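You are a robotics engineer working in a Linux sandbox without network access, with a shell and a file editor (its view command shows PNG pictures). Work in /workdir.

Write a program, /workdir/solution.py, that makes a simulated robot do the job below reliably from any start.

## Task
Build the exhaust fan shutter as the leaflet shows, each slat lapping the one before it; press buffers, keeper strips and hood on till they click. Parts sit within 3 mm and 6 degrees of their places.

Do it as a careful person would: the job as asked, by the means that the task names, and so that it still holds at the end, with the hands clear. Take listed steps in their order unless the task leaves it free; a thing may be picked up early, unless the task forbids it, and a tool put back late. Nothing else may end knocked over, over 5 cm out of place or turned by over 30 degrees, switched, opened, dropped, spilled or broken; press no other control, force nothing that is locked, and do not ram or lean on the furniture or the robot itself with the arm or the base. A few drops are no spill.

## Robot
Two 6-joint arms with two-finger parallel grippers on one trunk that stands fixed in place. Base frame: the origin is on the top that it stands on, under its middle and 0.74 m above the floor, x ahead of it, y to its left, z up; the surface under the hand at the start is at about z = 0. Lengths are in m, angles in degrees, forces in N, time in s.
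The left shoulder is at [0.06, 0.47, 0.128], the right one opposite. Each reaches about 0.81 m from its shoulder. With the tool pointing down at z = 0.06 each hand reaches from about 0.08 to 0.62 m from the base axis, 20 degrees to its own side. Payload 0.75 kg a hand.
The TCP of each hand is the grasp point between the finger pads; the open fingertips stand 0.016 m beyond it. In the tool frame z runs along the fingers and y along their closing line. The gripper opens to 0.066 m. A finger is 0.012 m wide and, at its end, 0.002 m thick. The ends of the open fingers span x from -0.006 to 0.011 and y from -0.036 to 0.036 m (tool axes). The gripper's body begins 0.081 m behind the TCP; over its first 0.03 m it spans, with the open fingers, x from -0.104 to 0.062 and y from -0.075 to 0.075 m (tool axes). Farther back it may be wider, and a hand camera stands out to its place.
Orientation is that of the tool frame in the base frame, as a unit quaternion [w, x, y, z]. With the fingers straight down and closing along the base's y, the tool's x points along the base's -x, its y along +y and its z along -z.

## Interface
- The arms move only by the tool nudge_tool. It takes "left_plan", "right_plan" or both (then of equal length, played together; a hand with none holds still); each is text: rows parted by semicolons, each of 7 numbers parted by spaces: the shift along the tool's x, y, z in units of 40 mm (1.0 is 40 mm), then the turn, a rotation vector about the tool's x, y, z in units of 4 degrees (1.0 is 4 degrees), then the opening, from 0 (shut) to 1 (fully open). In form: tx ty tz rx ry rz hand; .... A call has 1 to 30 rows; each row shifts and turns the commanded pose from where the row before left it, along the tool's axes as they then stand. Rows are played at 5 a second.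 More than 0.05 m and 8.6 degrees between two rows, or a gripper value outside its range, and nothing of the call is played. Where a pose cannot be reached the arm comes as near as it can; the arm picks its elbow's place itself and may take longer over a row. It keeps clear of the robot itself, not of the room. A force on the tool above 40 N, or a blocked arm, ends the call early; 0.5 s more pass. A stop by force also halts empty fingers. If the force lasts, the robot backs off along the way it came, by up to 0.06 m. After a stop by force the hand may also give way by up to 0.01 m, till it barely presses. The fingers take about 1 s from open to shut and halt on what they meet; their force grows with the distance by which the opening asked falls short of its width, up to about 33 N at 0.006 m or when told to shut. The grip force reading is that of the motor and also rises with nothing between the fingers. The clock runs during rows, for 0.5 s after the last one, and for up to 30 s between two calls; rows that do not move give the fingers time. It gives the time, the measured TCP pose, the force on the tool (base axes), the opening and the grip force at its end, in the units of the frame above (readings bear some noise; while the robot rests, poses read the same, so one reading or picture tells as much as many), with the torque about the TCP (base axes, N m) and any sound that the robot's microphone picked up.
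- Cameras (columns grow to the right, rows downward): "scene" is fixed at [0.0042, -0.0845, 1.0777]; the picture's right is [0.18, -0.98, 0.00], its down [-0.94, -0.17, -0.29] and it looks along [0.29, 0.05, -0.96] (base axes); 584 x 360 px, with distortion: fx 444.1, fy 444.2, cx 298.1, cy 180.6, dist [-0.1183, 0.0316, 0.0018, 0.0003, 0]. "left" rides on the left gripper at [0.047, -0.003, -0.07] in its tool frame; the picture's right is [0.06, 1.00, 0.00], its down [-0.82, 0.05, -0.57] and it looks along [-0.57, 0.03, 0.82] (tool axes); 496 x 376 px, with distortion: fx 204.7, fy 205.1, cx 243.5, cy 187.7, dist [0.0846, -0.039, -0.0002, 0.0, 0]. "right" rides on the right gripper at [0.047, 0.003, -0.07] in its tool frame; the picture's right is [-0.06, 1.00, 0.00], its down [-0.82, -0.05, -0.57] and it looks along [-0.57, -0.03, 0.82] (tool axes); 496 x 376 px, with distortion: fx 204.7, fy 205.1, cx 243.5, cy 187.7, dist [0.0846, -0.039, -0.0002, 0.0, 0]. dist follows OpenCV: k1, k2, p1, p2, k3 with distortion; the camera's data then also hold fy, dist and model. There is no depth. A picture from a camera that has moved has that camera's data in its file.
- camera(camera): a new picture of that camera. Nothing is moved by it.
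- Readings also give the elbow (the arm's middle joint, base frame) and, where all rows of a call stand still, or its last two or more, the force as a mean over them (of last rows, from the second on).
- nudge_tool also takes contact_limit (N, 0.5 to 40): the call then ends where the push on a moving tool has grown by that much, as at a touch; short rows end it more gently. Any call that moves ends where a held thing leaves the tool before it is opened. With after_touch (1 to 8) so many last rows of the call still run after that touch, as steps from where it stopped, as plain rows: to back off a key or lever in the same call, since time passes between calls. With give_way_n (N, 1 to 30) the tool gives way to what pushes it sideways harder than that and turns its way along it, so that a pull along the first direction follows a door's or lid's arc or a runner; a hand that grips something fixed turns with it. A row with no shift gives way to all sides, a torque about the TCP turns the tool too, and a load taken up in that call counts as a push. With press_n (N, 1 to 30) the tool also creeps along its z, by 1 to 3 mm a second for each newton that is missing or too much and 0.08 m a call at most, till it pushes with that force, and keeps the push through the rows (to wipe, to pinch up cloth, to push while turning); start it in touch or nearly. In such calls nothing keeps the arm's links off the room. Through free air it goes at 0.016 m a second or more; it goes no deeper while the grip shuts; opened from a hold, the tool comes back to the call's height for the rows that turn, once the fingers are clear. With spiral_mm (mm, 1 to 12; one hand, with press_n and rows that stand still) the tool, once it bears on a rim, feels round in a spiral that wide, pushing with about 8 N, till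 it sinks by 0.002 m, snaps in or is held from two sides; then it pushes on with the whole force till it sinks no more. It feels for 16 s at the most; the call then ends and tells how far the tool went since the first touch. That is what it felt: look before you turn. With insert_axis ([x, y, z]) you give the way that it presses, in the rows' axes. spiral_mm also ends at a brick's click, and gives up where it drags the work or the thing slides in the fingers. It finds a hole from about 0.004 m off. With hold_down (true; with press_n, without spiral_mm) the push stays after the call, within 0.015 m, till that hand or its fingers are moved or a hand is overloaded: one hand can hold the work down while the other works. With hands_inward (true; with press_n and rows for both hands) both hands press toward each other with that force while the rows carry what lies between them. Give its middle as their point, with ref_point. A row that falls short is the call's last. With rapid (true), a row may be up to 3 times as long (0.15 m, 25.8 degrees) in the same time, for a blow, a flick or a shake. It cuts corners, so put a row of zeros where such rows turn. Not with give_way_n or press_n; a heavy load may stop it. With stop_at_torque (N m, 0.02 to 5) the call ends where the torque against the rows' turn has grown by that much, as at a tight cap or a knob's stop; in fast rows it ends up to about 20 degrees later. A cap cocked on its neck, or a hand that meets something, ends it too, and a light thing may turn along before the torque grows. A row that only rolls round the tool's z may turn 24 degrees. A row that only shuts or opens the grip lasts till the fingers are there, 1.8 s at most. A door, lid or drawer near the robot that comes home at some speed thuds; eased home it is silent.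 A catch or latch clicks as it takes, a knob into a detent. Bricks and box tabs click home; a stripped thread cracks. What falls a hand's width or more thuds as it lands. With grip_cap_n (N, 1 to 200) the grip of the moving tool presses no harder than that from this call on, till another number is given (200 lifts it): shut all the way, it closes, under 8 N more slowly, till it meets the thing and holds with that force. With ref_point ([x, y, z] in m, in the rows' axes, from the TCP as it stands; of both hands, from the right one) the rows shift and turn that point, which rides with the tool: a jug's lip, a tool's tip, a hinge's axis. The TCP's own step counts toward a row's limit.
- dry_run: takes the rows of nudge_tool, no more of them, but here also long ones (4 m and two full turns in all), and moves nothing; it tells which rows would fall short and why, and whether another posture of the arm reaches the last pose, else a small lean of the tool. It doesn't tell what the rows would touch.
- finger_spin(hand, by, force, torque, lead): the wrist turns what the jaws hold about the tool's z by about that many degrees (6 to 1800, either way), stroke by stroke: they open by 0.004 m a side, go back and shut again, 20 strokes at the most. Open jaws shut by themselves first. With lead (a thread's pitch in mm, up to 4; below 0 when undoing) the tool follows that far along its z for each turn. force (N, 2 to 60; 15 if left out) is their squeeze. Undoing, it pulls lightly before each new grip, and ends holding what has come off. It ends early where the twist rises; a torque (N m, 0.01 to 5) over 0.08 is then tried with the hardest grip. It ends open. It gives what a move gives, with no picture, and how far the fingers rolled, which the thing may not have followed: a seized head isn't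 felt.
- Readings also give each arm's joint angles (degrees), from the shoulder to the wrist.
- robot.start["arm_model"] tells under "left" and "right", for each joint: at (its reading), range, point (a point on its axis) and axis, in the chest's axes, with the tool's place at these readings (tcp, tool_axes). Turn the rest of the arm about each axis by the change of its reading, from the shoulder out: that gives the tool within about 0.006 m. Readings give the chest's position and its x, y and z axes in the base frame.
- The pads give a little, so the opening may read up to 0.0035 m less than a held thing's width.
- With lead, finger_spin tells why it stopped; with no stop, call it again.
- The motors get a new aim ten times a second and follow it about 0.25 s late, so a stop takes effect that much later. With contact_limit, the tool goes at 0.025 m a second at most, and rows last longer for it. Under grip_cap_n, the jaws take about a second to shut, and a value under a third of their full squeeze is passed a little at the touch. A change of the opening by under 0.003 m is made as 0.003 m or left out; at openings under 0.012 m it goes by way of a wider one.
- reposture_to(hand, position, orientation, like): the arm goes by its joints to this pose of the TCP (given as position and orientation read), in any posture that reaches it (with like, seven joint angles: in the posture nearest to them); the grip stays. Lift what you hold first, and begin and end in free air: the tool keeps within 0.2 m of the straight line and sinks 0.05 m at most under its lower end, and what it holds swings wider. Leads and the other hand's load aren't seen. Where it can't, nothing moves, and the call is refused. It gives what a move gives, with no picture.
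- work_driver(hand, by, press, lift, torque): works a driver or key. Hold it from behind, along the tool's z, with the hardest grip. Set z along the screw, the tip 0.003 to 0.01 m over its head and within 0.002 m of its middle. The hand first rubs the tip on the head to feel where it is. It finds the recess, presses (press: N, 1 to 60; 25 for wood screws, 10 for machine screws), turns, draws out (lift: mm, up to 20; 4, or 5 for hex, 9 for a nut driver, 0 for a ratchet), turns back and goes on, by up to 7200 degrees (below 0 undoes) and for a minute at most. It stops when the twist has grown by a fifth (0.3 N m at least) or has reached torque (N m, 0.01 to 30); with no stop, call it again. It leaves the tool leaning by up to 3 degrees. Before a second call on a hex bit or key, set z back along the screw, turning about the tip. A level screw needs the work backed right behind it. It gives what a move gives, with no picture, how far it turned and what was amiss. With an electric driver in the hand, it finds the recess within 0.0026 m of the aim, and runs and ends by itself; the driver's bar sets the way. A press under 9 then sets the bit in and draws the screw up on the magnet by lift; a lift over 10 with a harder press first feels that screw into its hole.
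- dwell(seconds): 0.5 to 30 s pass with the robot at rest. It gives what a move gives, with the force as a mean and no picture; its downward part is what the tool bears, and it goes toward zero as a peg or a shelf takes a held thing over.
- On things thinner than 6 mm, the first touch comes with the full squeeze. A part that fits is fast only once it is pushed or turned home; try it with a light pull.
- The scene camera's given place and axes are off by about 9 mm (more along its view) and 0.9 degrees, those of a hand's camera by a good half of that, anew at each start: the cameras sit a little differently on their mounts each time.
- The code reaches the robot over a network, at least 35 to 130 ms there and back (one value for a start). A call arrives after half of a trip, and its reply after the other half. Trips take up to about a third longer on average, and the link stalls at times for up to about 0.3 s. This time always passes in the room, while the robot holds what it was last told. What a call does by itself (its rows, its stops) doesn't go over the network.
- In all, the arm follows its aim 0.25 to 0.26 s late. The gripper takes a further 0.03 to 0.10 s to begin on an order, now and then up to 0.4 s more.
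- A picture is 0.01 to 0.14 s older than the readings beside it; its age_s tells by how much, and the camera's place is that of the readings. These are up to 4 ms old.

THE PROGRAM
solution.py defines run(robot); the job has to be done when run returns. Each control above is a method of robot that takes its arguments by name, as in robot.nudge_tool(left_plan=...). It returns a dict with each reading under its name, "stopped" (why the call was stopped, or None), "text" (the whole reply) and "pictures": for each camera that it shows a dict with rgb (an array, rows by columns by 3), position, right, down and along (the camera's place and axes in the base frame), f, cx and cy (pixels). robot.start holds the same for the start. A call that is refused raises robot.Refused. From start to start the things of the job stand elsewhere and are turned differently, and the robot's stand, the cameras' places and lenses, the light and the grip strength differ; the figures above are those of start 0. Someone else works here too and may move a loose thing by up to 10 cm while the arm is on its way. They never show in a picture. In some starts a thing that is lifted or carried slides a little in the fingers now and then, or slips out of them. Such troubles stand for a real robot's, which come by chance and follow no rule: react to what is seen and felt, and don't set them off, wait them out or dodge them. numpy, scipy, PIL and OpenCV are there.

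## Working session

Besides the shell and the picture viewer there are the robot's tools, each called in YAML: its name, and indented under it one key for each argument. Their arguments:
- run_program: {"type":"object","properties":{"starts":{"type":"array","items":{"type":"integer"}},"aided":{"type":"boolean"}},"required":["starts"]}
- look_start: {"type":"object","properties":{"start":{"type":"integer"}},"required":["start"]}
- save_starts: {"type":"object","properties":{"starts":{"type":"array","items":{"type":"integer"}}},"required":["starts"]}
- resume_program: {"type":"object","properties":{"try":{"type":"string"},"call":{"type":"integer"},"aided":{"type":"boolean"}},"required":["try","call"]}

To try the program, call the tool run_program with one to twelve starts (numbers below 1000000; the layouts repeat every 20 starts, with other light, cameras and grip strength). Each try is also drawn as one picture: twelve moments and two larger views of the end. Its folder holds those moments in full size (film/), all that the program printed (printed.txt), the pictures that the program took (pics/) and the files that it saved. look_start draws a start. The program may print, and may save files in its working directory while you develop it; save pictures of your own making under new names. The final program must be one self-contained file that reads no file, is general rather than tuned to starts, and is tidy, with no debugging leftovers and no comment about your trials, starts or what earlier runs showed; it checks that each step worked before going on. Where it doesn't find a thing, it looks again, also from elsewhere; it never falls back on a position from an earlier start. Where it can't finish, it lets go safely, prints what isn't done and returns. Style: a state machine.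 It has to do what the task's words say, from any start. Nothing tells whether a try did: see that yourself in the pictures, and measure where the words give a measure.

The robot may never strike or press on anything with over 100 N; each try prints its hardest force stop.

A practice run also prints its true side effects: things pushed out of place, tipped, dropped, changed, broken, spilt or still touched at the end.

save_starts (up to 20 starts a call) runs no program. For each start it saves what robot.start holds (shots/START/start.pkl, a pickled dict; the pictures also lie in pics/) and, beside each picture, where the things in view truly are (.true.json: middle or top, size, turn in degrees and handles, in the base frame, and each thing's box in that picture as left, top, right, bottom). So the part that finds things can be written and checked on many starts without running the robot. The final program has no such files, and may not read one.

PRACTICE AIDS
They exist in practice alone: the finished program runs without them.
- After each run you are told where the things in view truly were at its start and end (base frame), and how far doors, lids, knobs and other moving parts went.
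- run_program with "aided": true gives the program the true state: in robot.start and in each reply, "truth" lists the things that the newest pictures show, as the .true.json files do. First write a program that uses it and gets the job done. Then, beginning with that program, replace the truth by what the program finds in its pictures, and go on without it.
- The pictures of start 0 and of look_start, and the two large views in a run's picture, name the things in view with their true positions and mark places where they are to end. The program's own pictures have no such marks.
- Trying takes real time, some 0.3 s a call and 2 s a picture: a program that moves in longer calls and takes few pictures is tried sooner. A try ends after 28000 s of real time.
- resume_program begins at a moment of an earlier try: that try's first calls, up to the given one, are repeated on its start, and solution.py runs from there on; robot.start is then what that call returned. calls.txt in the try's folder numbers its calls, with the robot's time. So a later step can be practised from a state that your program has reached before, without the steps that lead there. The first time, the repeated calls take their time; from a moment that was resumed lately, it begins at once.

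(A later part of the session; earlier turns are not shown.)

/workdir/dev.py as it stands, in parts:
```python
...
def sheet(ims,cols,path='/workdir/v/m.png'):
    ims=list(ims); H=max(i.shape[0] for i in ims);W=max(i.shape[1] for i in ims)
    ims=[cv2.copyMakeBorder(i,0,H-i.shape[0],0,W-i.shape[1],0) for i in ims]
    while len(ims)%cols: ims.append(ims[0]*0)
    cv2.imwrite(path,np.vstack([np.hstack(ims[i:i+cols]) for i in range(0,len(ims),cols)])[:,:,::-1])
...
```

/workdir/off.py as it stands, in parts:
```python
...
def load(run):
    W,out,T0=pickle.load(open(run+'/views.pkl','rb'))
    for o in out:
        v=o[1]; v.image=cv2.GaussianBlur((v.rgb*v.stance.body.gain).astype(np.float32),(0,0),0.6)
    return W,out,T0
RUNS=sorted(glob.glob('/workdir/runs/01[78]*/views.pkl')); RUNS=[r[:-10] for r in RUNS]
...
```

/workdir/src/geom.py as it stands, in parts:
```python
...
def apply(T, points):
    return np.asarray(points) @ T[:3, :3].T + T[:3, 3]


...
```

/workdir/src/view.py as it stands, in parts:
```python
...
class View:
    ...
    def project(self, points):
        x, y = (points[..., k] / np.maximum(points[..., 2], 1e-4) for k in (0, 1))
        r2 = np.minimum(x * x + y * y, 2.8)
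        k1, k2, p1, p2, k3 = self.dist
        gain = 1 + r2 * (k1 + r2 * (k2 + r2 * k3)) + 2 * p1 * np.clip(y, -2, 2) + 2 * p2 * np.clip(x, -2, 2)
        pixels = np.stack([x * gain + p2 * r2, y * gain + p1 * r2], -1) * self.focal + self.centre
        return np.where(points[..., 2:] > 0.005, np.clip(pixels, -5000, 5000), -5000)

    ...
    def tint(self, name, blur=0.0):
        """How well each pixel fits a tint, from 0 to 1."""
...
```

```bash
cd /workdir && cat src/world.py src/parts.py src/hand.py
```

```text
from src.body import *

# What one picture's reckoned camera pose may be off by, however well the arm's errors are known.
VIEW_NOISE = np.diag(np.repeat([0.4 * MM, np.radians(0.12)], 3) ** 2)
SHAPE_NOISE = np.diag(np.repeat([0.3 * MM, np.radians(0.2)], 3) ** 2)


def spread(shift, height, tilt, yaw):
    """The covariance of a pose, from its uncertainties in mm and degrees."""
    return np.diag(np.r_[np.array([shift, shift, height]) * MM, np.radians([tilt, tilt, yaw])] ** 2)


def both(R):
    return np.kron(np.eye(2), R)


class Place:
    """Where a thing stands for as long as nothing moves it."""

    def __init__(self, T, doubt):
        self.T, self.guess, self.doubt, self.cov, self.slot = T, T, doubt, doubt, None


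class World:
    """Estimates the arms' errors and the places of things together, from all that the cameras have seen."""

    def __init__(self, bodies):
        self.bodies, self.places, self.sightings = bodies, [], []
        self.cov = np.diag(np.tile(ERROR_SPREAD, len(bodies)) ** 2)

    def columns(self, stance):
        return len(ERROR_SPREAD) * self.bodies.index(stance.body) + np.arange(len(ERROR_SPREAD))

    def model(self, stance, place):
        """A place's pose in the camera's axes, its slopes by the arm's errors and by the place, and its noise."""
        camera = stance.body.camera(stance.q)
        into = both(camera[:3, :3].T)
        lever = np.eye(6)
        lever[:3, 3:] = -skew(place.T[:3, 3] - camera[:3, 3])
        return inv(camera) @ place.T, np.c_[-into @ lever @ stance.slopes, into], into @ lever @ VIEW_NOISE @ lever.T @ into.T

    def expect(self, view, place):
        """A place's pose in the camera's axes, and the covariance of that."""
        T, slopes, noise = self.model(view.stance, place)
        columns = self.columns(view.stance)
        if place.slot is None:
            cov = block_diag(self.cov[np.ix_(columns, columns)], place.doubt)
        else:
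            columns = np.r_[columns, place.slot]
            cov = self.cov[np.ix_(columns, columns)]
        return T, slopes @ cov @ slopes.T + noise

    def add(self, view, place, fit):
        if place.slot is None:
            place.slot = len(self.bodies) * len(ERROR_SPREAD) + 6 * len(self.places) + np.arange(6)
            self.places.append(place)
        self.sightings.append((view.stance, place, fit))
        self.solve()

    def solve(self):
        count = len(self.bodies) * len(ERROR_SPREAD)
        for turn_number in range(5):
            normal = block_diag(np.diag(np.tile(ERROR_SPREAD, len(self.bodies)) ** -2), *(np.linalg.inv(p.doubt) for p in self.places))
            pull = normal @ np.concatenate([-b.errors for b in self.bodies] + [gap(p.guess, p.T) for p in self.places])
            for stance, place, fit in self.sightings:
                T, slopes, noise = self.model(stance, place)
                miss = gap(fit.measured, T)
                weight = np.linalg.solve(fit.information @ (noise + SHAPE_NOISE) + np.eye(6), fit.information)
                fit.chi = miss @ weight @ miss  #DEV
                if turn_number or fit is not self.sightings[-1][2]:
                    weight = weight / (1 + miss @ weight @ miss / 25)
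                columns = np.r_[self.columns(stance), place.slot]
                normal[np.ix_(columns, columns)] += slopes.T @ weight @ slopes
                pull[columns] += slopes.T @ weight @ miss
            self.cov = np.linalg.inv(normal)
            step = self.cov @ pull
            for body, part in zip(self.bodies, np.split(step[:count], len(self.bodies))):
                body.errors = body.errors + part
            for place in self.places:
                place.T, place.cov = nudged(place.T, step[place.slot]), self.cov[np.ix_(place.slot, place.slot)]
            if turn_number and np.abs(step).max() < 1e-3:
                break
from src.world import *

# The parts, in mm. Each has x along its length and z up; the frame has y from the sill to the head.
POCKETS = -46.3 + 28.1 * np.arange(5)
WALL_TOP = 34
BOARD_TOP = 9 * MM


def frame_solids():
    solids = [box(-70.1, 70.1, -96, -70.2, 1.5, 19, "pale"), box(-70.1, 70.1, 74.1, 96, 1.5, WALL_TOP, "pale")]
    for s in (-1, 1):
        solids += [box(82.2 * s, 90.1 * s, -96, 96, 1.5, WALL_TOP, "pale"), box(90.1 * s, 106 * s, -96, 96, 1.5, 3.9, "pale"),
                   box(70.1 * s, 82.2 * s, -96, 96, 1.5, 25.7, "pale"), box(63.4 * s, 70.1 * s, -70.2, 74.1, 1.5, 3.6, "pale")]
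        starts = [[(y + 4.9, WALL_TOP), (y + 3, 29.7), (y + 3, 25.7)] for y in np.r_[-99, POCKETS]]
        ends = [[(y - 3, 25.7), (y - 3, 29.7), (y - 4.9, WALL_TOP)] for y in POCKETS] + [[(96, 25.7), (96, WALL_TOP)]]
        solids += [prism(0, 70.1 * s, 82.2 * s, a + b, "pale") for a, b in zip(starts, ends)]
        solids += [rod(2, WALL_TOP, 43.2, x * s, y, 2.65, "pale") for x, y in ((81, -80.1), (81, 80.1), (45, 86.1))]
        solids += [rod(2, 19, 26.3, 40 * s, -79.3, 2.3, "pale")] + [rod(2, 3.9, 4, 98.1 * s, y, 2.8, "black") for y in (-80, 80)]
    return solids


def rectangle(y0, y1, z0, z1):
    return [(y0, z0), (y1, z0), (y1, z1), (y0, z1)]


def placed(x, y, z, R=None):
    return pose(R, np.array([x, y, z]) * MM)


def handle(profile, offsets, clear, at=np.eye(4)):
    """Where a part can be gripped: its cross-section there, how far along x, and how far the fingertips stay off its foot."""
    return SimpleNamespace(section=np.array([(x, y, z) for x in (-6, 6) for y, z in profile]) * MM, offsets=offsets, clear=clear, at=at)


class Kind:
    """A kind of part.

    rests: the ways in which it can lie, each with how unusual that is; twins: turns that change nothing about it;
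    ends: its points that have to meet the frame; entry: the height over its seat, in mm, at which they first can;
    pegs: the places on its top that are pressed; wobble: by how many degrees it may lie off a rest (roll, pitch)."""

    def __init__(self, name, solids, spacing, handles, rests, twins, wobble, ends, entry=0, pegs=()):
        self.name, self.solids, self.shape, self.handles = name, solids, Shape(solids, spacing), handles
        self.rests, self.twins, self.wobble = rests, [pose(R) for R in twins], wobble
        self.ends, self.entry, self.pegs = np.array(ends) * MM, entry * MM, np.array(pegs) * MM
        low, high = self.shape.corners.min(0), self.shape.corners.max(0)
        self.middle, self.size = (low + high) / 2, high - low
        self.corners = np.array(list(itertools.product(*zip(low, high))))


def rolls(*ways):
    return [(turn(Z, yaw) @ turn(X, roll), odd) for roll, odd in ways for yaw in (0, 180)]


SAME = [np.eye(3)]
HALF_TURN = [np.eye(3), turn(Z, 180)]
FRAME = Kind(
    "frame", frame_solids(), 4.0,
    handles=[handle(rectangle(74.1, 96, 0, WALL_TOP), [0], 11)]
    + [handle(rectangle(70.1, 90.1, 0, WALL_TOP), [0], 11, pose(turn(Z, yaw))) for yaw in (-90, 90)],
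    rests=[(turn(Z, yaw), 0) for yaw in (0, 90, 180, 270)], twins=SAME, wobble=(1.5, 1.5), ends=[(0, 90, 0), (0, -90, 0)])
SCREEN = Kind(
    "insect screen",
    [box(61 * s, 68.6 * s, -70.7, 70.7, 0, 4, "green") for s in (-1, 1)] + [box(-61, 61, 63 * s, 70.7 * s, 0, 4, "green") for s in (-1, 1)]
    + [box(-61, 61, -5.85, 5.85, 3.5, 16, "green"), box(-61, 61, -63, 63, 3, 3.5, "mesh")], 4.0,
    handles=[handle(rectangle(-6, 6, 4, 16), [-12, 12], 2.5)],
    rests=[(turn(Z, yaw), 0) for yaw in (0, 90)], twins=HALF_TURN, wobble=(4, 4), ends=[(68, 70, 0), (-68, -70, 0)], entry=30)
BUFFER = Kind(
    "buffer", [rod(2, 0, 12, 0, 0, 6, "red", 16)], 1.5,
    handles=[handle(rectangle(-6, 6, 0, 12), [0], 2.5)],
    rests=[(np.eye(3), 0)] + [(turn(Z, yaw) @ turn(Y, 90), 0.02) for yaw in range(0, 180, 45)],
    twins=[turn(Z, yaw) for yaw in range(0, 360, 30)], wobble=(3, 3), ends=[(0, 0, 0)], entry=7.5, pegs=[(0, 0, 12)])
SLAT = Kind(
    "slat", [box(-68.7, 68.7, -18.4, 15.8, -3.1, -1.3, "pale"), box(-68.7, 68.7, -18.4, -16.9, -1.3, 7, "pale"),
             rod(0, -68.7, 68.7, 15.4, -4.3, 2.95, "pale")] + [rod(0, 68.7 * s, 80.5 * s, 15.4, -4.3, 2.25, "black") for s in (-1, 1)], 3.0,
    handles=[handle([(-18.4, -3.1), (15.4, -7.3), (18.4, -4.3), (-18.4, 7)], [-25, 25], 2.2)],
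    rests=rolls((0, 0), (165, 0.08)), twins=SAME, wobble=(6, 4), ends=[(80, 15.4, -4.3), (-80, 15.4, -4.3)], entry=9)
KEEPER = Kind(
    "keeper strip", [box(-88, 88, -8.95, 8.95, 0, 12, "dark")] + [rod(2, 12, 12.1, 80.2 * s, 0, 3.6, "black") for s in (-1, 1)], 3.0,
    handles=[handle(rectangle(-9, 9, 0, 12), [-28, 28], 3)],
    rests=[(np.eye(3), 0)] + rolls((90, 0.05)), twins=HALF_TURN, wobble=(7, 5), ends=[(80, 0, 0), (-80, 0, 0)], entry=9,
    pegs=[(72, 0, 12), (-72, 0, 12)])
HOOD = Kind(
    "hood", [box(-69, 69, -9, 9, 0, 9.8, "pale"), box(-69, 69, 5.75, 8.9, 9.8, 22.9, "pale"),
             prism(0, -69, 69, [(8.9, 22.9), (1.4, 36), (-1.75, 36), (5.75, 22.9)], "pale")]
    + [rod(2, z, z + 0.1, 45 * s, 0, 3.45, "black") for s in (-1, 1) for z in (-0.1, 9.8)], 3.0,
    handles=[handle([(-9, 0), (9, 0), (8.9, 22.9), (1.4, 36), (-1.75, 36), (-9, 9.8)], [-12, 12], 2.5)],
    rests=rolls((0, 0), (90, 0), (116, 0), (-102, 0.05)), twins=SAME, wobble=(8, 4), ends=[(45, 0, 0), (-45, 0, 0)], entry=9,
    pegs=[(45, 0, 36), (-45, 0, 36)])


def slat_pose(pocket, height, roll):
    return placed(0, pocket, height, turn(X, -roll)) @ placed(0, -15.4, 4.3)


def seat(kind, T, release=None):
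    """A part's place in the frame's axes, and the pose at which the fingers let go of it."""
    return SimpleNamespace(kind=kind, T=T, release=T if release is None else release)


# In the leaflet's order.
SEATS = ([seat(SCREEN, placed(0, 1.95, 3.8))] + [seat(BUFFER, placed(x, -79.3, 19)) for x in (40, -40)]
         + [seat(SLAT, slat_pose(y, 28, 4), slat_pose(y, 30.5, 6)) for y in POCKETS]
         + [seat(KEEPER, placed(x, 0, WALL_TOP, turn(Z, 90))) for x in (81, -81)] + [seat(HOOD, placed(0, 86.1, WALL_TOP))])
from src.parts import *

# The joints stick until their command leads them by this much; the shoulder's share grows with its load.
DEAD_BAND = np.radians([0.14, 0.135, 0.42, 0.18, 0.22, 0.15])
STIFFNESS = np.array([340.0, 340, 340, 110, 110, 110])
JOINT_NOISE = np.radians([0.06, 0.1, 0.12, 0.1, 0.12, 0.12])
WAIST_LIMIT = np.radians(75)
FINGERTIPS = np.array([[0.004, 0, TIP]])


class Trouble(Exception):
    """A step did not go as it should."""


def finger_points(opening):
    """Points on the fingers, in the tool's axes."""
    rings = [(16, (-1, 4, 9), (0, 2.3)), (11, (-2.8, 10), (0.5, 4.3)), (6, (-4.5, 11), (1, 6.3)), (-4, (-8, 13), (2, 10.4)),
             (-14, (-12, 15), (3, 14.4)), (-35, (-20, 21), (23,))]
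    return np.array([(x, side * (y + opening / 2 / MM), z) for z, xs, ys in rings for x in xs for y in ys for side in (-1, 1)]) * MM


# Points on the gripper's body and its camera, in the tool's axes.
BODY_POINTS = np.array([(x, y, z) for x in (-104, -20, 62) for y in (-75, 0, 75) for z in (-81, -130)]
                       + [(66, y, -62) for y in (-22, 22)] + [(x, y, -52) for x in (-28, 32) for y in (-55, 55)]) * MM


class Hand(Body):
    """One arm: moves its fingers to true poses, in spite of the friction in its joints."""

    def __init__(self, robot, side):
        super().__init__(robot.start, side)
        self.robot, self.reply = robot, robot.start
        self.q = self.joints(self.reply, self.read_pose(self.reply))
        self.command, self.band = self.q.copy(), DEAD_BAND.copy()
        self.opening = FULL_OPENING
        self.clicks = 0

    @property
    def T(self):
        return self.tool(self.q)

    @property
    def width(self):
        return self.reply[self.side + "_gripper_width"]

    @property
    def force(self):
        return np.array(self.reply[self.side + "_wrist_force"])

    @property
    def shoulder(self):
        return self.chain.points[1]

    def look(self):
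        return self.view(self.robot.camera(camera=self.side)["pictures"][self.side], self.reply)

    def joints_for(self, T, near=None):
        """The readings at which the fingers are truly at T, or None if that is not well within reach."""
        base, hand = self.ends(self.errors)
        goal = inv(base) @ T @ inv(hand)
        wrist = goal[:3, 3] - 0.2 * goal[:3, 2] - self.shoulder
        if np.linalg.norm(wrist) > 0.594 or np.linalg.norm(wrist[:2]) < 0.1:
            return None
        q = near
        if near is None:
            q, home = self.chain.zero.copy(), self.chain.points[4] - self.shoulder
            q[0] += (np.arctan2(wrist[1], wrist[0]) - np.arctan2(home[1], home[0])) * self.chain.axes[0, 2]
            now, _, axes = self.chain.links(q)
            q[5] += rotvec(goal[:3, :3] @ now[:3, :3].T) @ axes[5]
        q = self.chain.inverse(goal, q)
        if q is None:
            return None
        q = q - self.offsets(q, self.errors)
        if near is None:
            q[5] = (q[5] + np.pi) % (2 * np.pi) - np.pi
        low, high = self.chain.range.T
        return q if np.all((q > low + 0.04) & (q < high - 0.04)) and abs(q[0]) < WAIST_LIMIT else None

    def strain(self, *poses):
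        """How awkward some poses are for the arm: 0 if all are easy, infinite if one is out of reach."""
        worst = 0
        for T in poses:
            q = self.joints_for(T)
            if q is None:
                return np.inf
            degrees = np.abs(np.degrees(q))
            worst = max(worst, ramp(degrees[0], 68, 75) + ramp(degrees[2], 40, 10) + ramp(degrees[4], 35, 15) + ramp(degrees[5], 150, 173))
        return worst

    def path(self, q, T, step):
        """Joint angles along the straight way from q to T, eased at both ends."""
        end = self.joints_for(T)
        if end is None:
            raise Trouble("a pose is out of reach")
        start = self.tool(q)
        count = max(np.linalg.norm(T[:3, 3] - start[:3, 3]) / step, np.abs(end - q).max() / np.radians(9) * min(2, 0.035 / step))
        count = int(count * 1.15) + 2
        pace = np.minimum(np.minimum(np.arange(count) + 1, count - np.arange(count)), 3)
        way, near = [], q
        for share in np.cumsum(pace) / pace.sum():
            blend = q + (end - q) * share
            near = self.joints_for(pose(self.tool(blend)[:3, :3], start[:3, 3] + (T[:3, 3] - start[:3, 3]) * share), near)
            way.append(blend if near is None else near)
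            near = way[-1]
        return way

    def bands(self, q):
        load = abs(self.chain.weight_torque(q)[1])
        return self.band * (1, max(load, 2), 1, 1, 1, 1)

    def play(self, commands, **options):
        """Sends joint commands as rows."""
        rows, aim = [], self.chain.forward(self.command)
        for command in commands:
            whole = gap(self.chain.forward(command), aim)
            count = int(max(np.linalg.norm(whole[:3]) / 0.048, np.linalg.norm(whole[3:]) / np.radians(8.4))) + 1
            for _ in range(count):
                local = both(aim[:3, :3].T) @ whole / count
                rows.append(np.r_[local[:3] / 0.04, np.degrees(local[3:]) / 4, self.opening / FULL_OPENING])
                aim = nudged(aim, whole / count)
        self.command = commands[-1]
        for first in range(0, len(rows), 30):
            plan = "; ".join(" ".join(f"{value:.6f}" for value in row) for row in rows[first:first + 30])
            self.reply = self.robot.nudge_tool(**{self.side + "_plan": plan}, **options)
            self.q = self.joints(self.reply, self.read_pose(self.reply))
            self.clicks += sum(line.count("snap") + line.count("click") for line in self.reply["text"].splitlines() if "heard" in line)
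            if self.reply["stopped"] or "out of reach" in self.reply["text"]:
                self.command = self.q.copy()
                raise Trouble(f"the {self.side} arm was stopped: {self.reply['stopped'] or 'out of reach'}")

    def follow(self, way, free=True, **options):
        """Leads the joints along a way. In free air, what they then lag by corrects the model of their friction."""
        commands, command, reached, sense = [], self.command, self.q, np.zeros(6)
        before, slack = self.q, self.command - self.q
        for q in way:
            moves = np.abs(q - reached) > np.radians(0.04)
            sense = np.where(moves, np.sign(q - reached), sense)
            command, reached = np.where(moves, q + sense * self.bands(q), command), np.where(moves, q, reached)
            commands.append(command)
        self.play(commands, **options)
        if free:
            short = (reached - self.q) * sense
            stuck = (sense != 0) & (np.abs(self.q - before) < np.radians(0.04))
            self.command = self.command - sense * np.where(stuck, short + np.radians(0.03), 0.7 * short)
            reverse = (slack * sense < -0.5 * self.bands(self.q)) & (np.abs(way[-1] - before).max() < np.radians(4))
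            self.band = np.clip(self.band * (1 + 0.15 * reverse * short / self.bands(self.q)), 0.6 * DEAD_BAND, 1.5 * DEAD_BAND)

    def move(self, *poses, step=0.035, **options):
        way = []
        for T in poses:
            way += self.path(way[-1] if way else self.q, T, step)
        self.follow(way, **options)

    def settle(self, T, points, tolerance, tries=8):
        """Creeps to T until some points of the tool are within (level, upright) mm of where T puts them."""
        scale = np.tile(1 / (np.array(tolerance)[[0, 0, 1]] * MM), len(points))
        for _ in range(tries):
            now = self.T
            miss = (apply(T, points) - apply(now, points)).ravel() * scale
            lean = gap(T, now)[3:] / np.radians(1.5)
            if np.abs(miss).max() < 1 and np.abs(lean).max() < 1:
                return True
            J = self.chain.jacobian(self.q)
            J = np.vstack([np.vstack([J[:3] - skew(p) @ J[3:] for p in points @ now[:3, :3].T]) * scale[:, None], J[3:] / np.radians(1.5)])
            miss, best = np.r_[miss, lean], None
            lead = (self.command - self.q) / self.bands(self.q)
            for chosen in itertools.product((0, 1), repeat=6):
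                chosen = np.array(chosen, bool)
                step = np.linalg.solve((J * chosen).T @ (J * chosen) + np.eye(6) * 1e3, (J * chosen).T @ miss)
                noise = JOINT_NOISE * chosen * (1.5 - 0.5 * np.clip(lead * np.sign(step), -1, 1))
                cost = ((J @ step - miss) ** 2).sum() + 0.3 * ((J * noise) ** 2).sum()
                if np.abs(step).max() > np.radians(0.05) and (best is None or cost < best[0]):
                    best = cost, step
            if best is None:
                break
            self.follow([self.q + best[1]] * 2)
        return False

    def lower(self, T, points, level, stride=3 * MM, way=-Z):
        """Creeps along `way` to T, holding some points of the tool on their lines. Returns by how much it was kept short."""
        free = self.force @ -way
        short, stalls = (apply(T, points) - apply(self.T, points)).mean(0) @ way, 0
        for _ in range(int(short / stride) + 6):
            if short < 0.7 * MM:
                break
            self.settle(nudged(T, np.r_[-way * max(0, short - stride), 0, 0, 0]), points, (level, 0.6), 1)
            before, short = short, (apply(T, points) - apply(self.T, points)).mean(0) @ way
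            stalls = stalls + 1 if before - short < 0.3 * min(before, stride) else 0
            print(f"      lower {short * 1e3:.1f} {gap(self.T, T)[:3] * 1e3} F {self.force}")  #DEV
            if self.force @ -way - free > (9, 5, 2, -9)[stalls]:
                break
        return short

    def push(self, force, rows=4):
        """Bears with a force (base axes) on what the tool touches."""
        goal = self.q + self.chain.jacobian(self.q)[:3].T @ force / STIFFNESS
        self.play([self.command + (goal - self.command) * min(1, (k + 1) / (rows - 1)) for k in range(rows)])

    def grip(self, opening, **options):
        self.opening = float(np.clip(opening, 0, FULL_OPENING))
        self.play([self.command] * 3, **options)
```

```bash
cd /workdir && cat src/seek.py dev.py gather.py off.py t7.py t8.py
```

```text
from src.hand import *

TABLE = np.array([[0.05, -0.64], [0.70, 0.64]])
UNSEEN = 0.25


def grid(low, high, cell):
    return np.stack(np.meshgrid(*(np.arange(a, b, cell) for a, b in zip(low, high)), indexing="ij"), -1)


def tint_at(view, tint, spots, level, blur=0.0):
    """A tint as the view shows it at some spots of a level, and which of them it shows at all."""
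    points = np.concatenate([spots, np.full(spots.shape[:-1] + (1,), level)], -1)
    camera = view.camera
    pixels = view.project(apply(inv(camera), points))
    steep = np.linalg.norm(spots - camera[:2, 3], axis=-1) < 1.5 * (camera[2, 3] - level)
    return view.read(view.tint(tint, blur), pixels), view.shows(pixels) & steep


def templates(shape, cell):
    """For each yaw, a filter that answers to the shape's tint within its outline from above, and to none around it."""
    middle = (shape.corners.min(0) + shape.corners.max(0)) / 2
    half = int((np.linalg.norm(np.ptp(shape.corners, axis=0)[:2]) / 2 + 0.02) / cell)
    spots = grid([-half, -half], [half + 1, half + 1], 1) * cell + middle[:2]
    met = shape.cast(5 * Z, np.c_[spots.reshape(-1, 2), np.full(spots[..., 0].size, -5)])[1]
    inside = (shape.tints[met] == shape.tint).reshape(spots.shape[:2])
    away = cv2.distanceTransform((~inside).astype(np.uint8), cv2.DIST_L2, 3) * cell
    around = (away > 0.004) & (away < 0.018)
    kernel = (inside / inside.sum() - around / around.sum()).astype(np.float32)
    return [(yaw, cv2.warpAffine(kernel, cv2.getRotationMatrix2D((half, half), yaw, 1), kernel.shape))
            for yaw in (np.arange(0, 180, 6.0) if half * cell > 0.04 else [0.0])]


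def leads(view, kind, near=None):
    """Spots at which a view has something of a kind's tint and outline, the likeliest first."""
    cell, level = (2 * MM if kind is BUFFER else 3 * MM), 0.007 + kind.size[2] / 2
    spots = grid(*(TABLE if near is None else (near[:2] - 0.24, near[:2] + 0.24)), cell)
    tint, seen = tint_at(view, kind.shape.tint, spots, level)
    tint = np.where(seen, tint, UNSEEN).astype(np.float32)
    yaws, kernels = zip(*templates(kind.shape, cell))
    scores = np.array([cv2.GaussianBlur(cv2.filter2D(tint, -1, kernel), (0, 0), 0.8) for kernel in kernels])
    best, found = scores.max(0), []
    if near is not None:
        best[np.linalg.norm(spots - near[:2], axis=2) > 0.12] = 0
    while len(found) < 8 and best.max() > 0.27:
        at = np.unravel_index(best.argmax(), best.shape)
        lead = SimpleNamespace(kind=kind, score=best[at], point=np.r_[spots[at], level], yaw=yaws[scores[:, at[0], at[1]].argmax()])
        local = (spots - spots[at]) @ turn(Z, lead.yaw)[:2, :2]
        best[np.all(np.abs(local) < kind.size[:2] * (0.75, 0.5) + 0.006, 2)] = 0
        found.append(lead)
    return found


def worth(fit):
    """How well a fit explains its picture: about 0.9 where it is the right one."""
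    return 0 if fit is None else (2 * fit.match + fit.weakest + fit.colour - 0.01 * fit.strain ** 2) / 4


def try_rest(world, view, kind, lead, R, blockers):
    """Fits a kind at a lead, turned by R."""
    camera = view.camera
    ray = (lead.point - camera[:3, 3]) / (camera[2, 3] - lead.point[2])
    height = np.ptp(kind.shape.corners @ R[2])
    middle = lead.point + ray * (lead.point[2] - 0.007 - height / 2)
    doubt = spread(1, 1, 1, 15 if kind is BUFFER else 3)
    axes = np.c_[unit(np.cross(Z, np.cross(R[:, 0] + 1e-3 * R[:, 2], Z))), unit(np.cross(Z, R[:, 0] + 1e-3 * R[:, 2]))]
    doubt[3:, 3:] += axes @ np.diag(np.radians(kind.wobble) ** 2) @ axes.T
    T, cov = world.expect(view, Place(pose(R, middle - R @ kind.middle), doubt))
    ray = camera[:3, :3].T @ ray
    sideways = 1.5 * MM if kind is BUFFER else 4 * MM
    cov = block_diag(sideways ** 2 * np.eye(3) + (9 * MM) ** 2 * np.outer(ray, ray), cov[3:, 3:])
    return view.fit(kind.shape, T, cov, blockers)
import pickle,sys,time
sys.path.insert(0,'/workdir')
from src.hand import *
U=np.r_[[1e3]*3,[57.3]*3]
np.set_printoptions(linewidth=200,suppress=True,precision=1)
class Rec:
    def __init__(s,robot,run=None,upto=0):
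        s.old=pickle.load(open('/workdir/runs/'+run+'/log.pkl','rb'))[:upto+1] if run else []
        s.r=robot; s.start=s.old[0][2] if run else robot.start; s.Refused=robot.Refused; s.log=[('start',{},s.start)]
    def __getattr__(s,n):
        def f(**k):
            i=len(s.log)
            if i<len(s.old):
                assert s.old[i][0]==n,(i,n); out=s.old[i][2]
                if i==len(s.old)-1: print('=====RESUMED',out.get('t'),s.r.start.get('t'))
            else: out=getattr(s.r,n)(**k)
            s.log.append((n,k,out)); return out
        return f
    def save(s): pickle.dump(s.log,open('log.pkl','wb'))
    def truth(s,name):
        for n,k,r in s.log[::-1]:
            t=[t for t in r.get('truth') or [] if t['name']==name]
            if t: return t
class Replay:
    class Refused(Exception): pass
    class End(BaseException): pass
    def __init__(s,run): s.log=pickle.load(open(run+'/log.pkl','rb')); s.start=s.log[0][2]; s.i=0
    def __getattr__(s,n):
        def f(**k):
            s.i+=1
            if s.i>=len(s.log) or s.log[s.i][0]!=n: raise Replay.End(s.i)
            return s.log[s.i][2]
        return f
def draw(view,items,sc=2,gam=1):
    im=cv2.resize((255*(view.rgb/255.)**gam).astype(np.uint8),None,fx=sc,fy=sc,interpolation=cv2.INTER_CUBIC)
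    for shape,T in items:
        P,a,rim=view.edges(shape,T,[o for o in items if o[1] is not T],max(0.7,5/sc))
        for (u,v),r in zip(view.project(apply(T,P)),rim):
            cv2.circle(im,(int(round(((u+.5)*sc-.5)*8)),int(round(((v+.5)*sc-.5)*8))),6,(255,0,0) if r else (0,90,255),-1,cv2.LINE_AA,3)
    return im
def sheet(ims,cols,path='/workdir/v/m.png'):
    ims=list(ims); H=max(i.shape[0] for i in ims);W=max(i.shape[1] for i in ims)
    ims=[cv2.copyMakeBorder(i,0,H-i.shape[0],0,W-i.shape[1],0) for i in ims]
    while len(ims)%cols: ims.append(ims[0]*0)
    cv2.imwrite(path,np.vstack([np.hstack(ims[i:i+cols]) for i in range(0,len(ims),cols)])[:,:,::-1])
FITS=[]
def spy():
    old=View.fit
    def fit(s,shape,T,cov,bl=()):
        f=old(s,shape,T,cov,bl); FITS.append((s,shape,T,cov,bl,f)); return f
    View.fit=fit
def replay(job,run,quiet=True):
    import io,contextlib,traceback
    spy(); r=Replay(run); r2=Rec(r)
    with contextlib.redirect_stdout(io.StringIO() if quiet else sys.stdout):
        try: job(r2)
        except Replay.End as e: print('replay ended at',e,file=sys.stderr)
        except Exception: traceback.print_exc(limit=-1)
    return r2
from dev import *
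def down(p,yaw,tilt=0): return pose(turn(Z,yaw)@DOWN@turn(Y,tilt),p)
def job(robot):
    L,R=Hand(robot,'left'),Hand(robot,'right'); W=World([L,R]); out=[]
    for h in (L,R): h.find_fingers(robot.start['pictures'][h.side])
    T0=robot.start['truth']; leaf=[t for t in T0 if t['name']=='leaflet'][0]['centre']
    def clear(T):
        P=apply(T,np.vstack([BODY_POINTS,finger_points(0.066)]))
        return not np.any((np.abs(P[:,1]-leaf[1])<0.24)&(P[:,0]>leaf[0]-0.125+0.4*P[:,2]))
    def snap(h,tag,t=None):
        v=h.look(); out.append((tag,v,t,robot.log[-1][2]['truth'])); return v
    def vantage(h,p,yaw,dist,tilts=(0,-15,15)):
        best=None
        for dy in (0,20,-20,40,-40,70,-70,110,-110,180):
            for tilt in tilts:
              for out_ in (0,15,30):
                a=unit(np.cross((p-h.shoulder)*(1,1,0),Z))
                Rm=turn(a,out_)@turn(Z,yaw+dy)@DOWN@turn(Y,tilt)
                T=pose(Rm,p-Rm@(turn(Y,-19)@Z*dist+h.mount[:3,3]))
                c=abs(dy)/40+abs(tilt-tilts[0])/20+out_/15
                if (best is None or c<best[0]) and clear(T) and h.strain(T)<1.2: best=c,T
        return best[1] if best else None
    def go(h,T):
        if T is None: return False
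        hub=lambda T: pose(T[:3,:3],(min(T[0,3],0.34) if abs(T[1,3]-leaf[1])<0.36 else T[0,3],T[1,3],max(T[2,3],0.11)))
        try: h.move(*[hub(P) for P in (h.T,T) if np.linalg.norm(hub(P)-P)>1e-3 and h.joints_for(hub(P)) is not None],T)
        except Trouble as e: print(e); return False
        return True
    things=[]
    def known(name):
        o=[]
        for n,k,r in robot.log[::-1]:
            for t in r.get('truth') or []:
                if t['name']==name and all(np.linalg.norm(np.subtract(t['centre'],u['centre']))>0.01 for u in o): o.append(t)
        return o
    R.move(down((0.24,-0.34,0.17),0)); L.move(down((0.24,0.34,0.17),0))
    fr=None
    for h,s in ((L,1),(R,-1)):
        for x in (0.19,0.33):
            if go(h,down((x,0.10*s,0.25),0)): snap(h,'centre')
        t=known('shutter frame')[0]; c=np.array(t['centre'])
        if fr is None or np.linalg.norm(fr.T[:2,3]-c[:2])>0.01: fr=Place(pose(turn(Z,t['yaw']),(c[0],c[1],0)),spread(3,.2,.05,2))
        for yaw,d,tilt in ((0,0.24,0),(-90*s,0.2,0),(90*s,0.22,10),(-150*s,0.2,-10)):
            if go(h,vantage(h,c,yaw,d,(tilt,0,15,-15))):
                v=snap(h,'frame',t); T,cov=W.expect(v,fr); f=v.fit(FRAME.shape,T,cov*2)
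                if f and f.match>0.7 and f.weakest>0.5: W.add(v,fr,f)
                print(h.side,'frame',f and round(f.match,2),end='; ')
        for x in (0.15,0.28,0.42):
            if go(h,down((x,0.29*s,0.25),0)): snap(h,'survey')
        ts=known('shutter slat') if s>0 else sum([known(n) for n in('insect screen','rubber buffer','keeper strip','rain hood')],[])
        if s>0: ts=sorted(ts,key=lambda t:-t['tilt'])[:2]
        for t in ts:
            for yaw,d in ((0,0.19),(-90*s,0.16),(150*s,0.16))[:2+(t['name'] in('rubber buffer','rain hood'))]:
                if t['name']=='rubber buffer': d-=0.03
                if t['name']=='insect screen': d+=0.03
                if go(h,vantage(h,np.array(t['centre']),yaw,d)): snap(h,t['name'],t)
        go(h,down((0.24,0.34*s,0.17),0))
    for h in (L,R): h.robot=None; h.reply=None
    for o in out: o[1].maps={}; o[1].image=None
    pickle.dump((W,out,T0),open('views.pkl','wb'))
from dev import *
import glob
def load(run):
    W,out,T0=pickle.load(open(run+'/views.pkl','rb'))
    for o in out:
        v=o[1]; v.image=cv2.GaussianBlur((v.rgb*v.stance.body.gain).astype(np.float32),(0,0),0.6)
    return W,out,T0
RUNS=sorted(glob.glob('/workdir/runs/01[78]*/views.pkl')); RUNS=[r[:-10] for r in RUNS]
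def lab(im,s): return cv2.putText(np.ascontiguousarray(im),str(s),(5,20),0,0.6,(255,255,0),2)
from off import *
from src.seek import *
N={'shutter frame':FRAME,'shutter slat':SLAT,'insect screen':SCREEN,'rubber buffer':BUFFER,'keeper strip':KEEPER,'rain hood':HOOD}
def alltruth(out):
    o=[]
    for x in out[::-1]:
        for t in x[3]:
            if t['name'] in N and not any(u['name']==t['name'] and np.linalg.norm(np.subtract(t['centre'],u['centre']))<0.005 for u in o): o.append(t)
    return o
if __name__=='__main__':
  for run in RUNS:
    W,out,T0=load(run); tr=alltruth(out); t0=time.time(); print(run[-11:])
    for name,k in N.items():
        L=[l for o in out if o[0] in('survey','centre') for l in leads(o[1],k)]; L.sort(key=lambda l:-l.score); K=[]
        for l in L:
            if all(np.linalg.norm(l.point-m.point)>0.03 for m in K): K.append(l)
        s=''
        for l in K[:sum(t['name']==name for t in tr)+3]:
            d,t=min(((np.linalg.norm(l.point[:2]-t['centre'][:2]),t) for t in tr),key=lambda x:x[0])
            s+=' %.2f%s'%(l.score,'+%d'%(d*1e3) if t['name']==name and d<0.03 else '['+(t['name'].split()[1][:4] if d<0.06 else '%.2f,%.2f'%tuple(l.point[:2]))+']')
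        print('  ',k.name[:6],s)
    print(time.time()-t0)
from t7 import *
name=sys.argv[1]; k=N[name]; ims=[]
for run in RUNS:
    W,out,T0=load(run); t0=time.time(); n=0
    for tag,v,t,tr in out:
        if tag!=name and not (tag in('frame','centre') and k is FRAME): continue
        if k is FRAME: t=[u for u in tr if u['name']==name]; t=t[0] if t else None
        if t is None: continue
        c=np.array(t['centre']); L=leads(v,k,c)
        if not L: print('no lead'); continue
        l=min(L,key=lambda l:np.linalg.norm(l.point-c)-0.1*l.score)
        fs=[try_rest(W,v,k,l,turn(Z,l.yaw)@R,()) for R,odd in k.rests]; ws=[worth(f) for f in fs]; b=int(np.argmax(ws)); f=fs[b]; T=v.camera@f.T
        d=(apply(T,k.middle)-c)*1e3; n+=1
        print(run[-3:].strip('rt'),'l%.2f'%l.score,'y%d'%l.yaw,' '.join(('*%2d' if i==b else ' %2d')%(w*100) for i,w in enumerate(ws)),'| m%.2f w%.2f c%.2f'%(f.match,f.weakest,f.colour),'d',d,'tilt %d/%d'%(angle(T[:3,2],Z),t['tilt']),'yaw %d/%d'%(heading(T),t['yaw']))
        im=draw(v,[(k.shape,T) for T in [f.T]],8 if k is BUFFER else 2); u=v.project(apply(f.T,k.middle))
        ims.append(lab(cv2.getRectSubPix(im,(280,280),tuple((u*8).astype(float))) if k is BUFFER else cv2.resize(cv2.getRectSubPix(im,(440,440),tuple((u*2).astype(float))),(320,320),interpolation=cv2.INTER_AREA),run[-2:]))
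print((time.time()-t0)/n)
sheet(ims[:36],9 if k is BUFFER else 6)
```

View /workdir/start0/pics/000_scene.png

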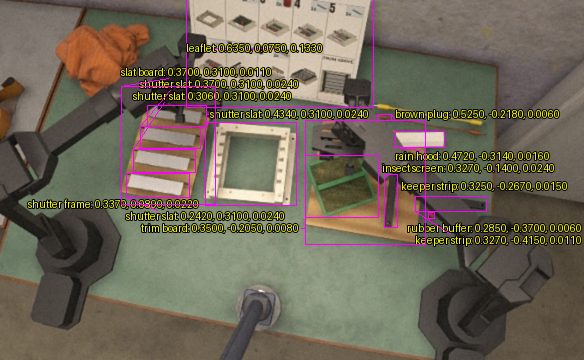

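```bash
cd /workdir && cat exp3.py && ls runs runs/* | head -80 && ls v
```

```text
from exp1 import *
up=lambda T,z: pose(p=(0,0,z))@T
def grasp(x,y,tip,yaw,lean=0):
    R=turn(Z,yaw)@DOWN@turn(Y,lean)
    return pose(R,np.array([x,y,tip])*MM)@pose(p=(-0.0025,0,-TIP))
def seat(x,y,z,yaw=0): return pose(turn(Z,yaw),np.array([x,y,z])*MM)
IMS=[]
def shot(v,items): IMS.append(draw(v,items,2)); cv2.imwrite('o%02d.png'%len(IMS),IMS[-1][:,:,::-1])
def choose(h,cands,pairs):
    best=None
    for cost,G in cands:
        for P,S in pairs:
            qs=[h.joints_for(up(F@G,z)) for F in (P.T,S) for z in (0,0.06)]
            if all(q is not None for q in qs):
                c=cost+0.3*max(abs(q[5]) for q in qs)
                if best is None or c<best[0]: best=c,G,P,S
    return best[1:]
def pick(robot,W,h,sh,P,G,opening):
    h.opening=opening
    h.move(up(h.T,max(0,0.1-h.T[2,3])),up(P.T@G,0.07)); v=h.look(); f=see(W,v,sh,P,name='far')
    h.move(up(P.T@G,0.03)); v=h.look(); f=see(W,v,sh,P,name='near'); shot(v,[(sh,W.expect(v,P)[0])])
    h.settle(up(P.T@G,0.025),np.array([[0,0,TIP]]),(1.5,3),3)
    h.move(P.T@G,step=0.012); h.settle(P.T@G,np.array([[0,0,TIP]]),(1,0.8),4); state(h,'down',P.T@G)
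    h.grip(0); state(h,'grip',P.T@G); held=inv(h.T)@P.T
    h.move(up(h.T,0.05),step=0.015)
    return inhand(h,h.look(),sh,held,(2,2,3,3))
def inhand(h,v,sh,held,sp):
    M=inv(h.mount); f=v.fit(sh,M@held,spread(*sp)); new=h.mount@f.T
    print('  held n%d m%.2f w%.2f c%.2f'%(f.count,f.match,f.weakest,f.colour),gap(new,held)*U); return new
def align(robot,W,h,sh,held,fr,S,placed,lift,pts,n=2):
    for k in range(n+1):
        v=h.look(); held=inhand(h,v,sh,held,(1,1,1.5,1.5)); C=inv(h.camera(v.q))
        bl=[(sh,inv(h.mount)@held)]+[(s,C@fr.T@T) for s,T in placed]
        f=see(W,v,FRAME,fr,bl,'frame')
        if f: print('  rel by picture',gap(inv(f.T)@inv(h.mount)@held,S)*U,'by model',gap(inv(fr.T)@h.T@held,S)*U)
        if k==n: shot(v,bl+[(FRAME,C@fr.T)]); break
        T=up(fr.T@S@inv(held),lift)
        if k==0: h.move(T,step=0.012)
        i=len(robot.log); ok=h.settle(T,apply(held,np.array(pts)*MM),(0.5,1.2),8); print('  settle',ok,len(robot.log)-i,gap(h.T,T)*U)
    return held
def rel(h,tag,held,fr,S):
    r=h.reply; s=h.side
    print(tag,r['t'],gap(inv(fr.T)@h.T@held,S)*U,'F',r[s+'_wrist_force'],r[s+'_torque'],h.width,[l for l in r['text'].split('\n') if l and not l.startswith(('left','right','t:','chest'))] or '')
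def place(robot,W,h,sh,held,fr,S,placed,lift,pts,opening,press=0,drop=0.0):
    h.move(up(h.T,max(0,0.11-h.T[2,3])),up(fr.T@S@inv(held),lift+0.035))
    held=align(robot,W,h,sh,held,fr,S,placed,lift,pts)
    T=fr.T@S@inv(held)
    for z in np.linspace(lift,drop,4)[1:]:
        h.move(up(T,z),step=0.004,free=False); rel(h,'in %.1f'%(z*1e3),held,fr,S)
    if press:
        for F in (8,16,24,32):
            h.push(-F*Z); rel(h,'push %d'%F,held,fr,S)
            if 'click' in h.reply['text']: break
    h.push(0*Z); h.grip(opening); rel(h,'open',held,fr,S)
    h.move(up(h.T,0.05),step=0.012); v=h.look(); C=inv(h.camera(v.q))
    f=v.fit(sh,C@fr.T@S,spread(2,2,3,2),[(FRAME,C@fr.T)]+[(s,C@fr.T@T) for s,T in placed]); print('  seated m%.2f'%f.match,gap(inv(C@fr.T)@f.T,S)*U)
    shot(v,[(sh,f.T)]); placed.append((sh,S))
def things(robot,name):
    out=[]
    for n,k,r in robot.log:
        for t in r.get('truth') or []:
            if t['name']==name and all(np.linalg.norm(np.subtract(t['centre'],o['centre']))>0.01 for o in out): out.append(t)
    return out
def tplace(t,dz,dyaw=0): return Place(pose(turn(Z,t['yaw']+dyaw),np.array(t['centre'])-(0,0,dz*MM)),spread(4,1.5,1,3))
def job(robot):
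    global place
    L,R,W=begin(robot); fr=move_frame(robot,L,R,W); placed=[]
    L.move(down((0.25,0.3,0.16),0))
    for p,yaw,tilt in (((0.24,-0.04,0.14),90,-15),((0.22,-0.03,0.12),0,0),((0.24,-0.05,0.14),170,0),((0.22,0.0,0.10),60,0)):
        R.move(down(p,yaw)@pose(turn(Y,tilt))); see(W,R.look(),FRAME,fr,name='frame')
    t=things(robot,'insect screen')[0]
    G,P,S=choose(R,[(abs(l)/10,grasp(15*s,0,6,90-90*s+180,l)) for s in (1,-1) for l in (0,10,-10)],[(tplace(t,8),seat(0,1.95,2.7,a)@fr.T*0+fr.T@seat(0,1.95,2.7,a)) for a in (0,180)])
    held=pick(robot,W,R,SCREEN,P,G,0.04); place(robot,W,R,SCREEN,held,fr,inv(fr.T)@S,placed,0.035,[(68,70,0),(-68,-70,0)],0.03)
    R.move(up(R.T,0.05),down((0.25,-0.22,0.2),0)); R.look()
    for t,x in zip(things(robot,'rubber buffer'),(40,-40)):
        G,P,S=choose(R,[(abs(l)/10,grasp(0,0,2.5,0,l)) for l in (0,15,-15,22,-22)],[(tplace(t,6,a-t['yaw']),fr.T@seat(x,-79.4,17.8,b)) for a in (0,45,90) for b in (90,-90)])
        held=pick(robot,W,R,BUFFER,P,G,0.035); place(robot,W,R,BUFFER,held,fr,inv(fr.T)@S,placed,0.011,[(0,0,0)],0.03,1)
    R.move(down((0.22,-0.05,0.15),90),down((0.25,-0.3,0.16),0))
    def place(robot,W,h,sh,held,fr,S,placed,lift,pts,opening,press=0,drop=0.0):
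        h.move(up(h.T,max(0,0.11-h.T[2,3])),up(fr.T@S@inv(held),lift+0.035))
        held=align(robot,W,h,sh,held,fr,S,placed,lift,pts,1)
        T=fr.T@S@inv(held); P=apply(held,np.array(pts)*MM)
        for k in range(12):
            z=max(drop,gap(h.T,T)[2]-0.003)
            h.settle(up(T,z),P,(0.6,0.6),1); rel(h,'in %.1f'%(z*1e3),held,fr,S)
            if h.reply[h.side+'_wrist_force'][2]>7 or gap(h.T,T)[2]<drop+0.0008: break
        if press:
            F=10
            for k in range(7):
                h.push(-F*Z); rel(h,'push %d'%F,held,fr,S); got=h.reply[h.side+'_wrist_force'][2]
                if got>30 or h.reply['stopped']: break
                F+=min(8,33-got)
        h.push(0*Z); h.grip(opening); rel(h,'open',held,fr,S)
        h.move(up(h.T,0.05),step=0.012); v=h.look(); C=inv(h.camera(v.q))
        f=v.fit(sh,C@fr.T@S,spread(2,2,3,2),[(FRAME,C@fr.T)]+[(s,C@fr.T@T) for s,T in placed]); print('  seated m%.2f'%f.match,gap(inv(C@fr.T)@f.T,S)*U)
        shot(v,[(sh,f.T)]); placed.append((sh,inv(C@fr.T)@f.T))
    for i,t in enumerate(things(robot,'shutter slat')):
        S=pose(turn(X,-3),(0,POCKETS[i]*MM,0.0268+0.001))@pose(p=(0,-0.0154,0.0044))
        G,P,S=choose(L,[(abs(l)/10,grasp(25*s,0,-6,90-90*s+180,l)) for s in (1,-1) for l in (0,10,-10)],[(tplace(t,0),fr.T@S)])
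        held=pick(robot,W,L,SLAT,P,G,0.052); place(robot,W,L,SLAT,held,fr,inv(fr.T)@S,placed,0.011,[(80,15.4,-4.4),(-80,15.4,-4.4)],0.045,0,0.004)
    L.move(down((0.25,0.3,0.16),0))
    for t,x in zip(things(robot,'keeper strip'),(81,-81)):
        G,P,S=choose(R,[(abs(l)/10,grasp(30*s,0,3,90-90*s+180,l)) for s in (1,-1) for l in (0,10,-10,20,-20)],[(tplace(t,6,90),fr.T@seat(x,0,33,b)) for b in (90,-90)])
        held=pick(robot,W,R,KEEPER,P,G,0.04); place(robot,W,R,KEEPER,held,fr,inv(fr.T)@S,placed,0.012,[(80,0,0),(-80,0,0)],0.035,1)
    t=things(robot,'rain hood')[0]
    G,P,S=choose(R,[(abs(l)/10,grasp(15*s,0,2.5,90-90*s+180,l)) for s in (1,-1) for l in (0,10,-10,20,-20)],[(tplace(t,18),fr.T@seat(0,86.2,33))])
    held=pick(robot,W,R,HOOD,P,G,0.04); place(robot,W,R,HOOD,held,fr,inv(fr.T)@S,placed,0.012,[(45,0,0),(-45,0,0)],0.035,1)
    R.move(down((0.25,-0.1,0.2),90))
runs:
002_start1
003_start0
004_start0
005_start7
006_start0
006_start12
006_start7
007_start0
008_start7
009_start7
010_start0
011_start7
012_start1
013_start1
014_start1
015_start7
016_start1
017_start0
017_start3
018_start10
018_start11
018_start12
018_start14
018_start17
018_start18
018_start19
018_start4
018_start6
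018_start8

runs/002_start1:
pics

runs/003_start0:
calls.txt
film
film.png
log.pkl
pics
printed.txt
solution.py

runs/004_start0:
calls.txt
film
film.png
log.pkl
pics
printed.txt
solution.py

runs/005_start7:
calls.txt
film
film.png
log.pkl
pics
printed.txt
solution.py

runs/006_start0:
calls.txt
film
film.png
log.pkl
pics
printed.txt
solution.py

runs/006_start12:
calls.txt
film
film.png
log.pkl
pics
printed.txt
solution.py

runs/006_start7:
m.png
m2.png
m3.png
sheet_left0.png
sheet_left1.png
sheet_right0.png
sheet_right1.png
sheet_scene0.png
sheet_scene1.png
```

```bash
cd /workdir && cat > t9.py <<'E'
from t7 import *
ims=[]
for run in RUNS:
    W,out,T0=load(run)
    for tag,v,t,tr in out:
        if tag!='rubber buffer': continue
        u=v.project(apply(inv(v.camera),np.array(t['centre'])))
        r,g,b=np.moveaxis(v.image,2,0); red,blue=np.log((r+8)/(g+8)),np.log((b+8)/(g+8))
        c=lambda im: cv2.resize(cv2.getRectSubPix(im,(44,44),tuple(u.astype(float))),None,fx=3,fy=3,interpolation=cv2.INTER_NEAREST)
        G=lambda m: np.dstack([(np.clip(m,0,1)*255).astype(np.uint8)]*3)
        ims.append(np.vstack([c(np.clip(v.image,0,255).astype(np.uint8)),c(G(v.tint('red'))),c(G(red/1.2)),c(G(blue+0.7))]))
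sheet(ims[::2][:28],14)
E
python3 t9.py
```

```text
(no output)
```

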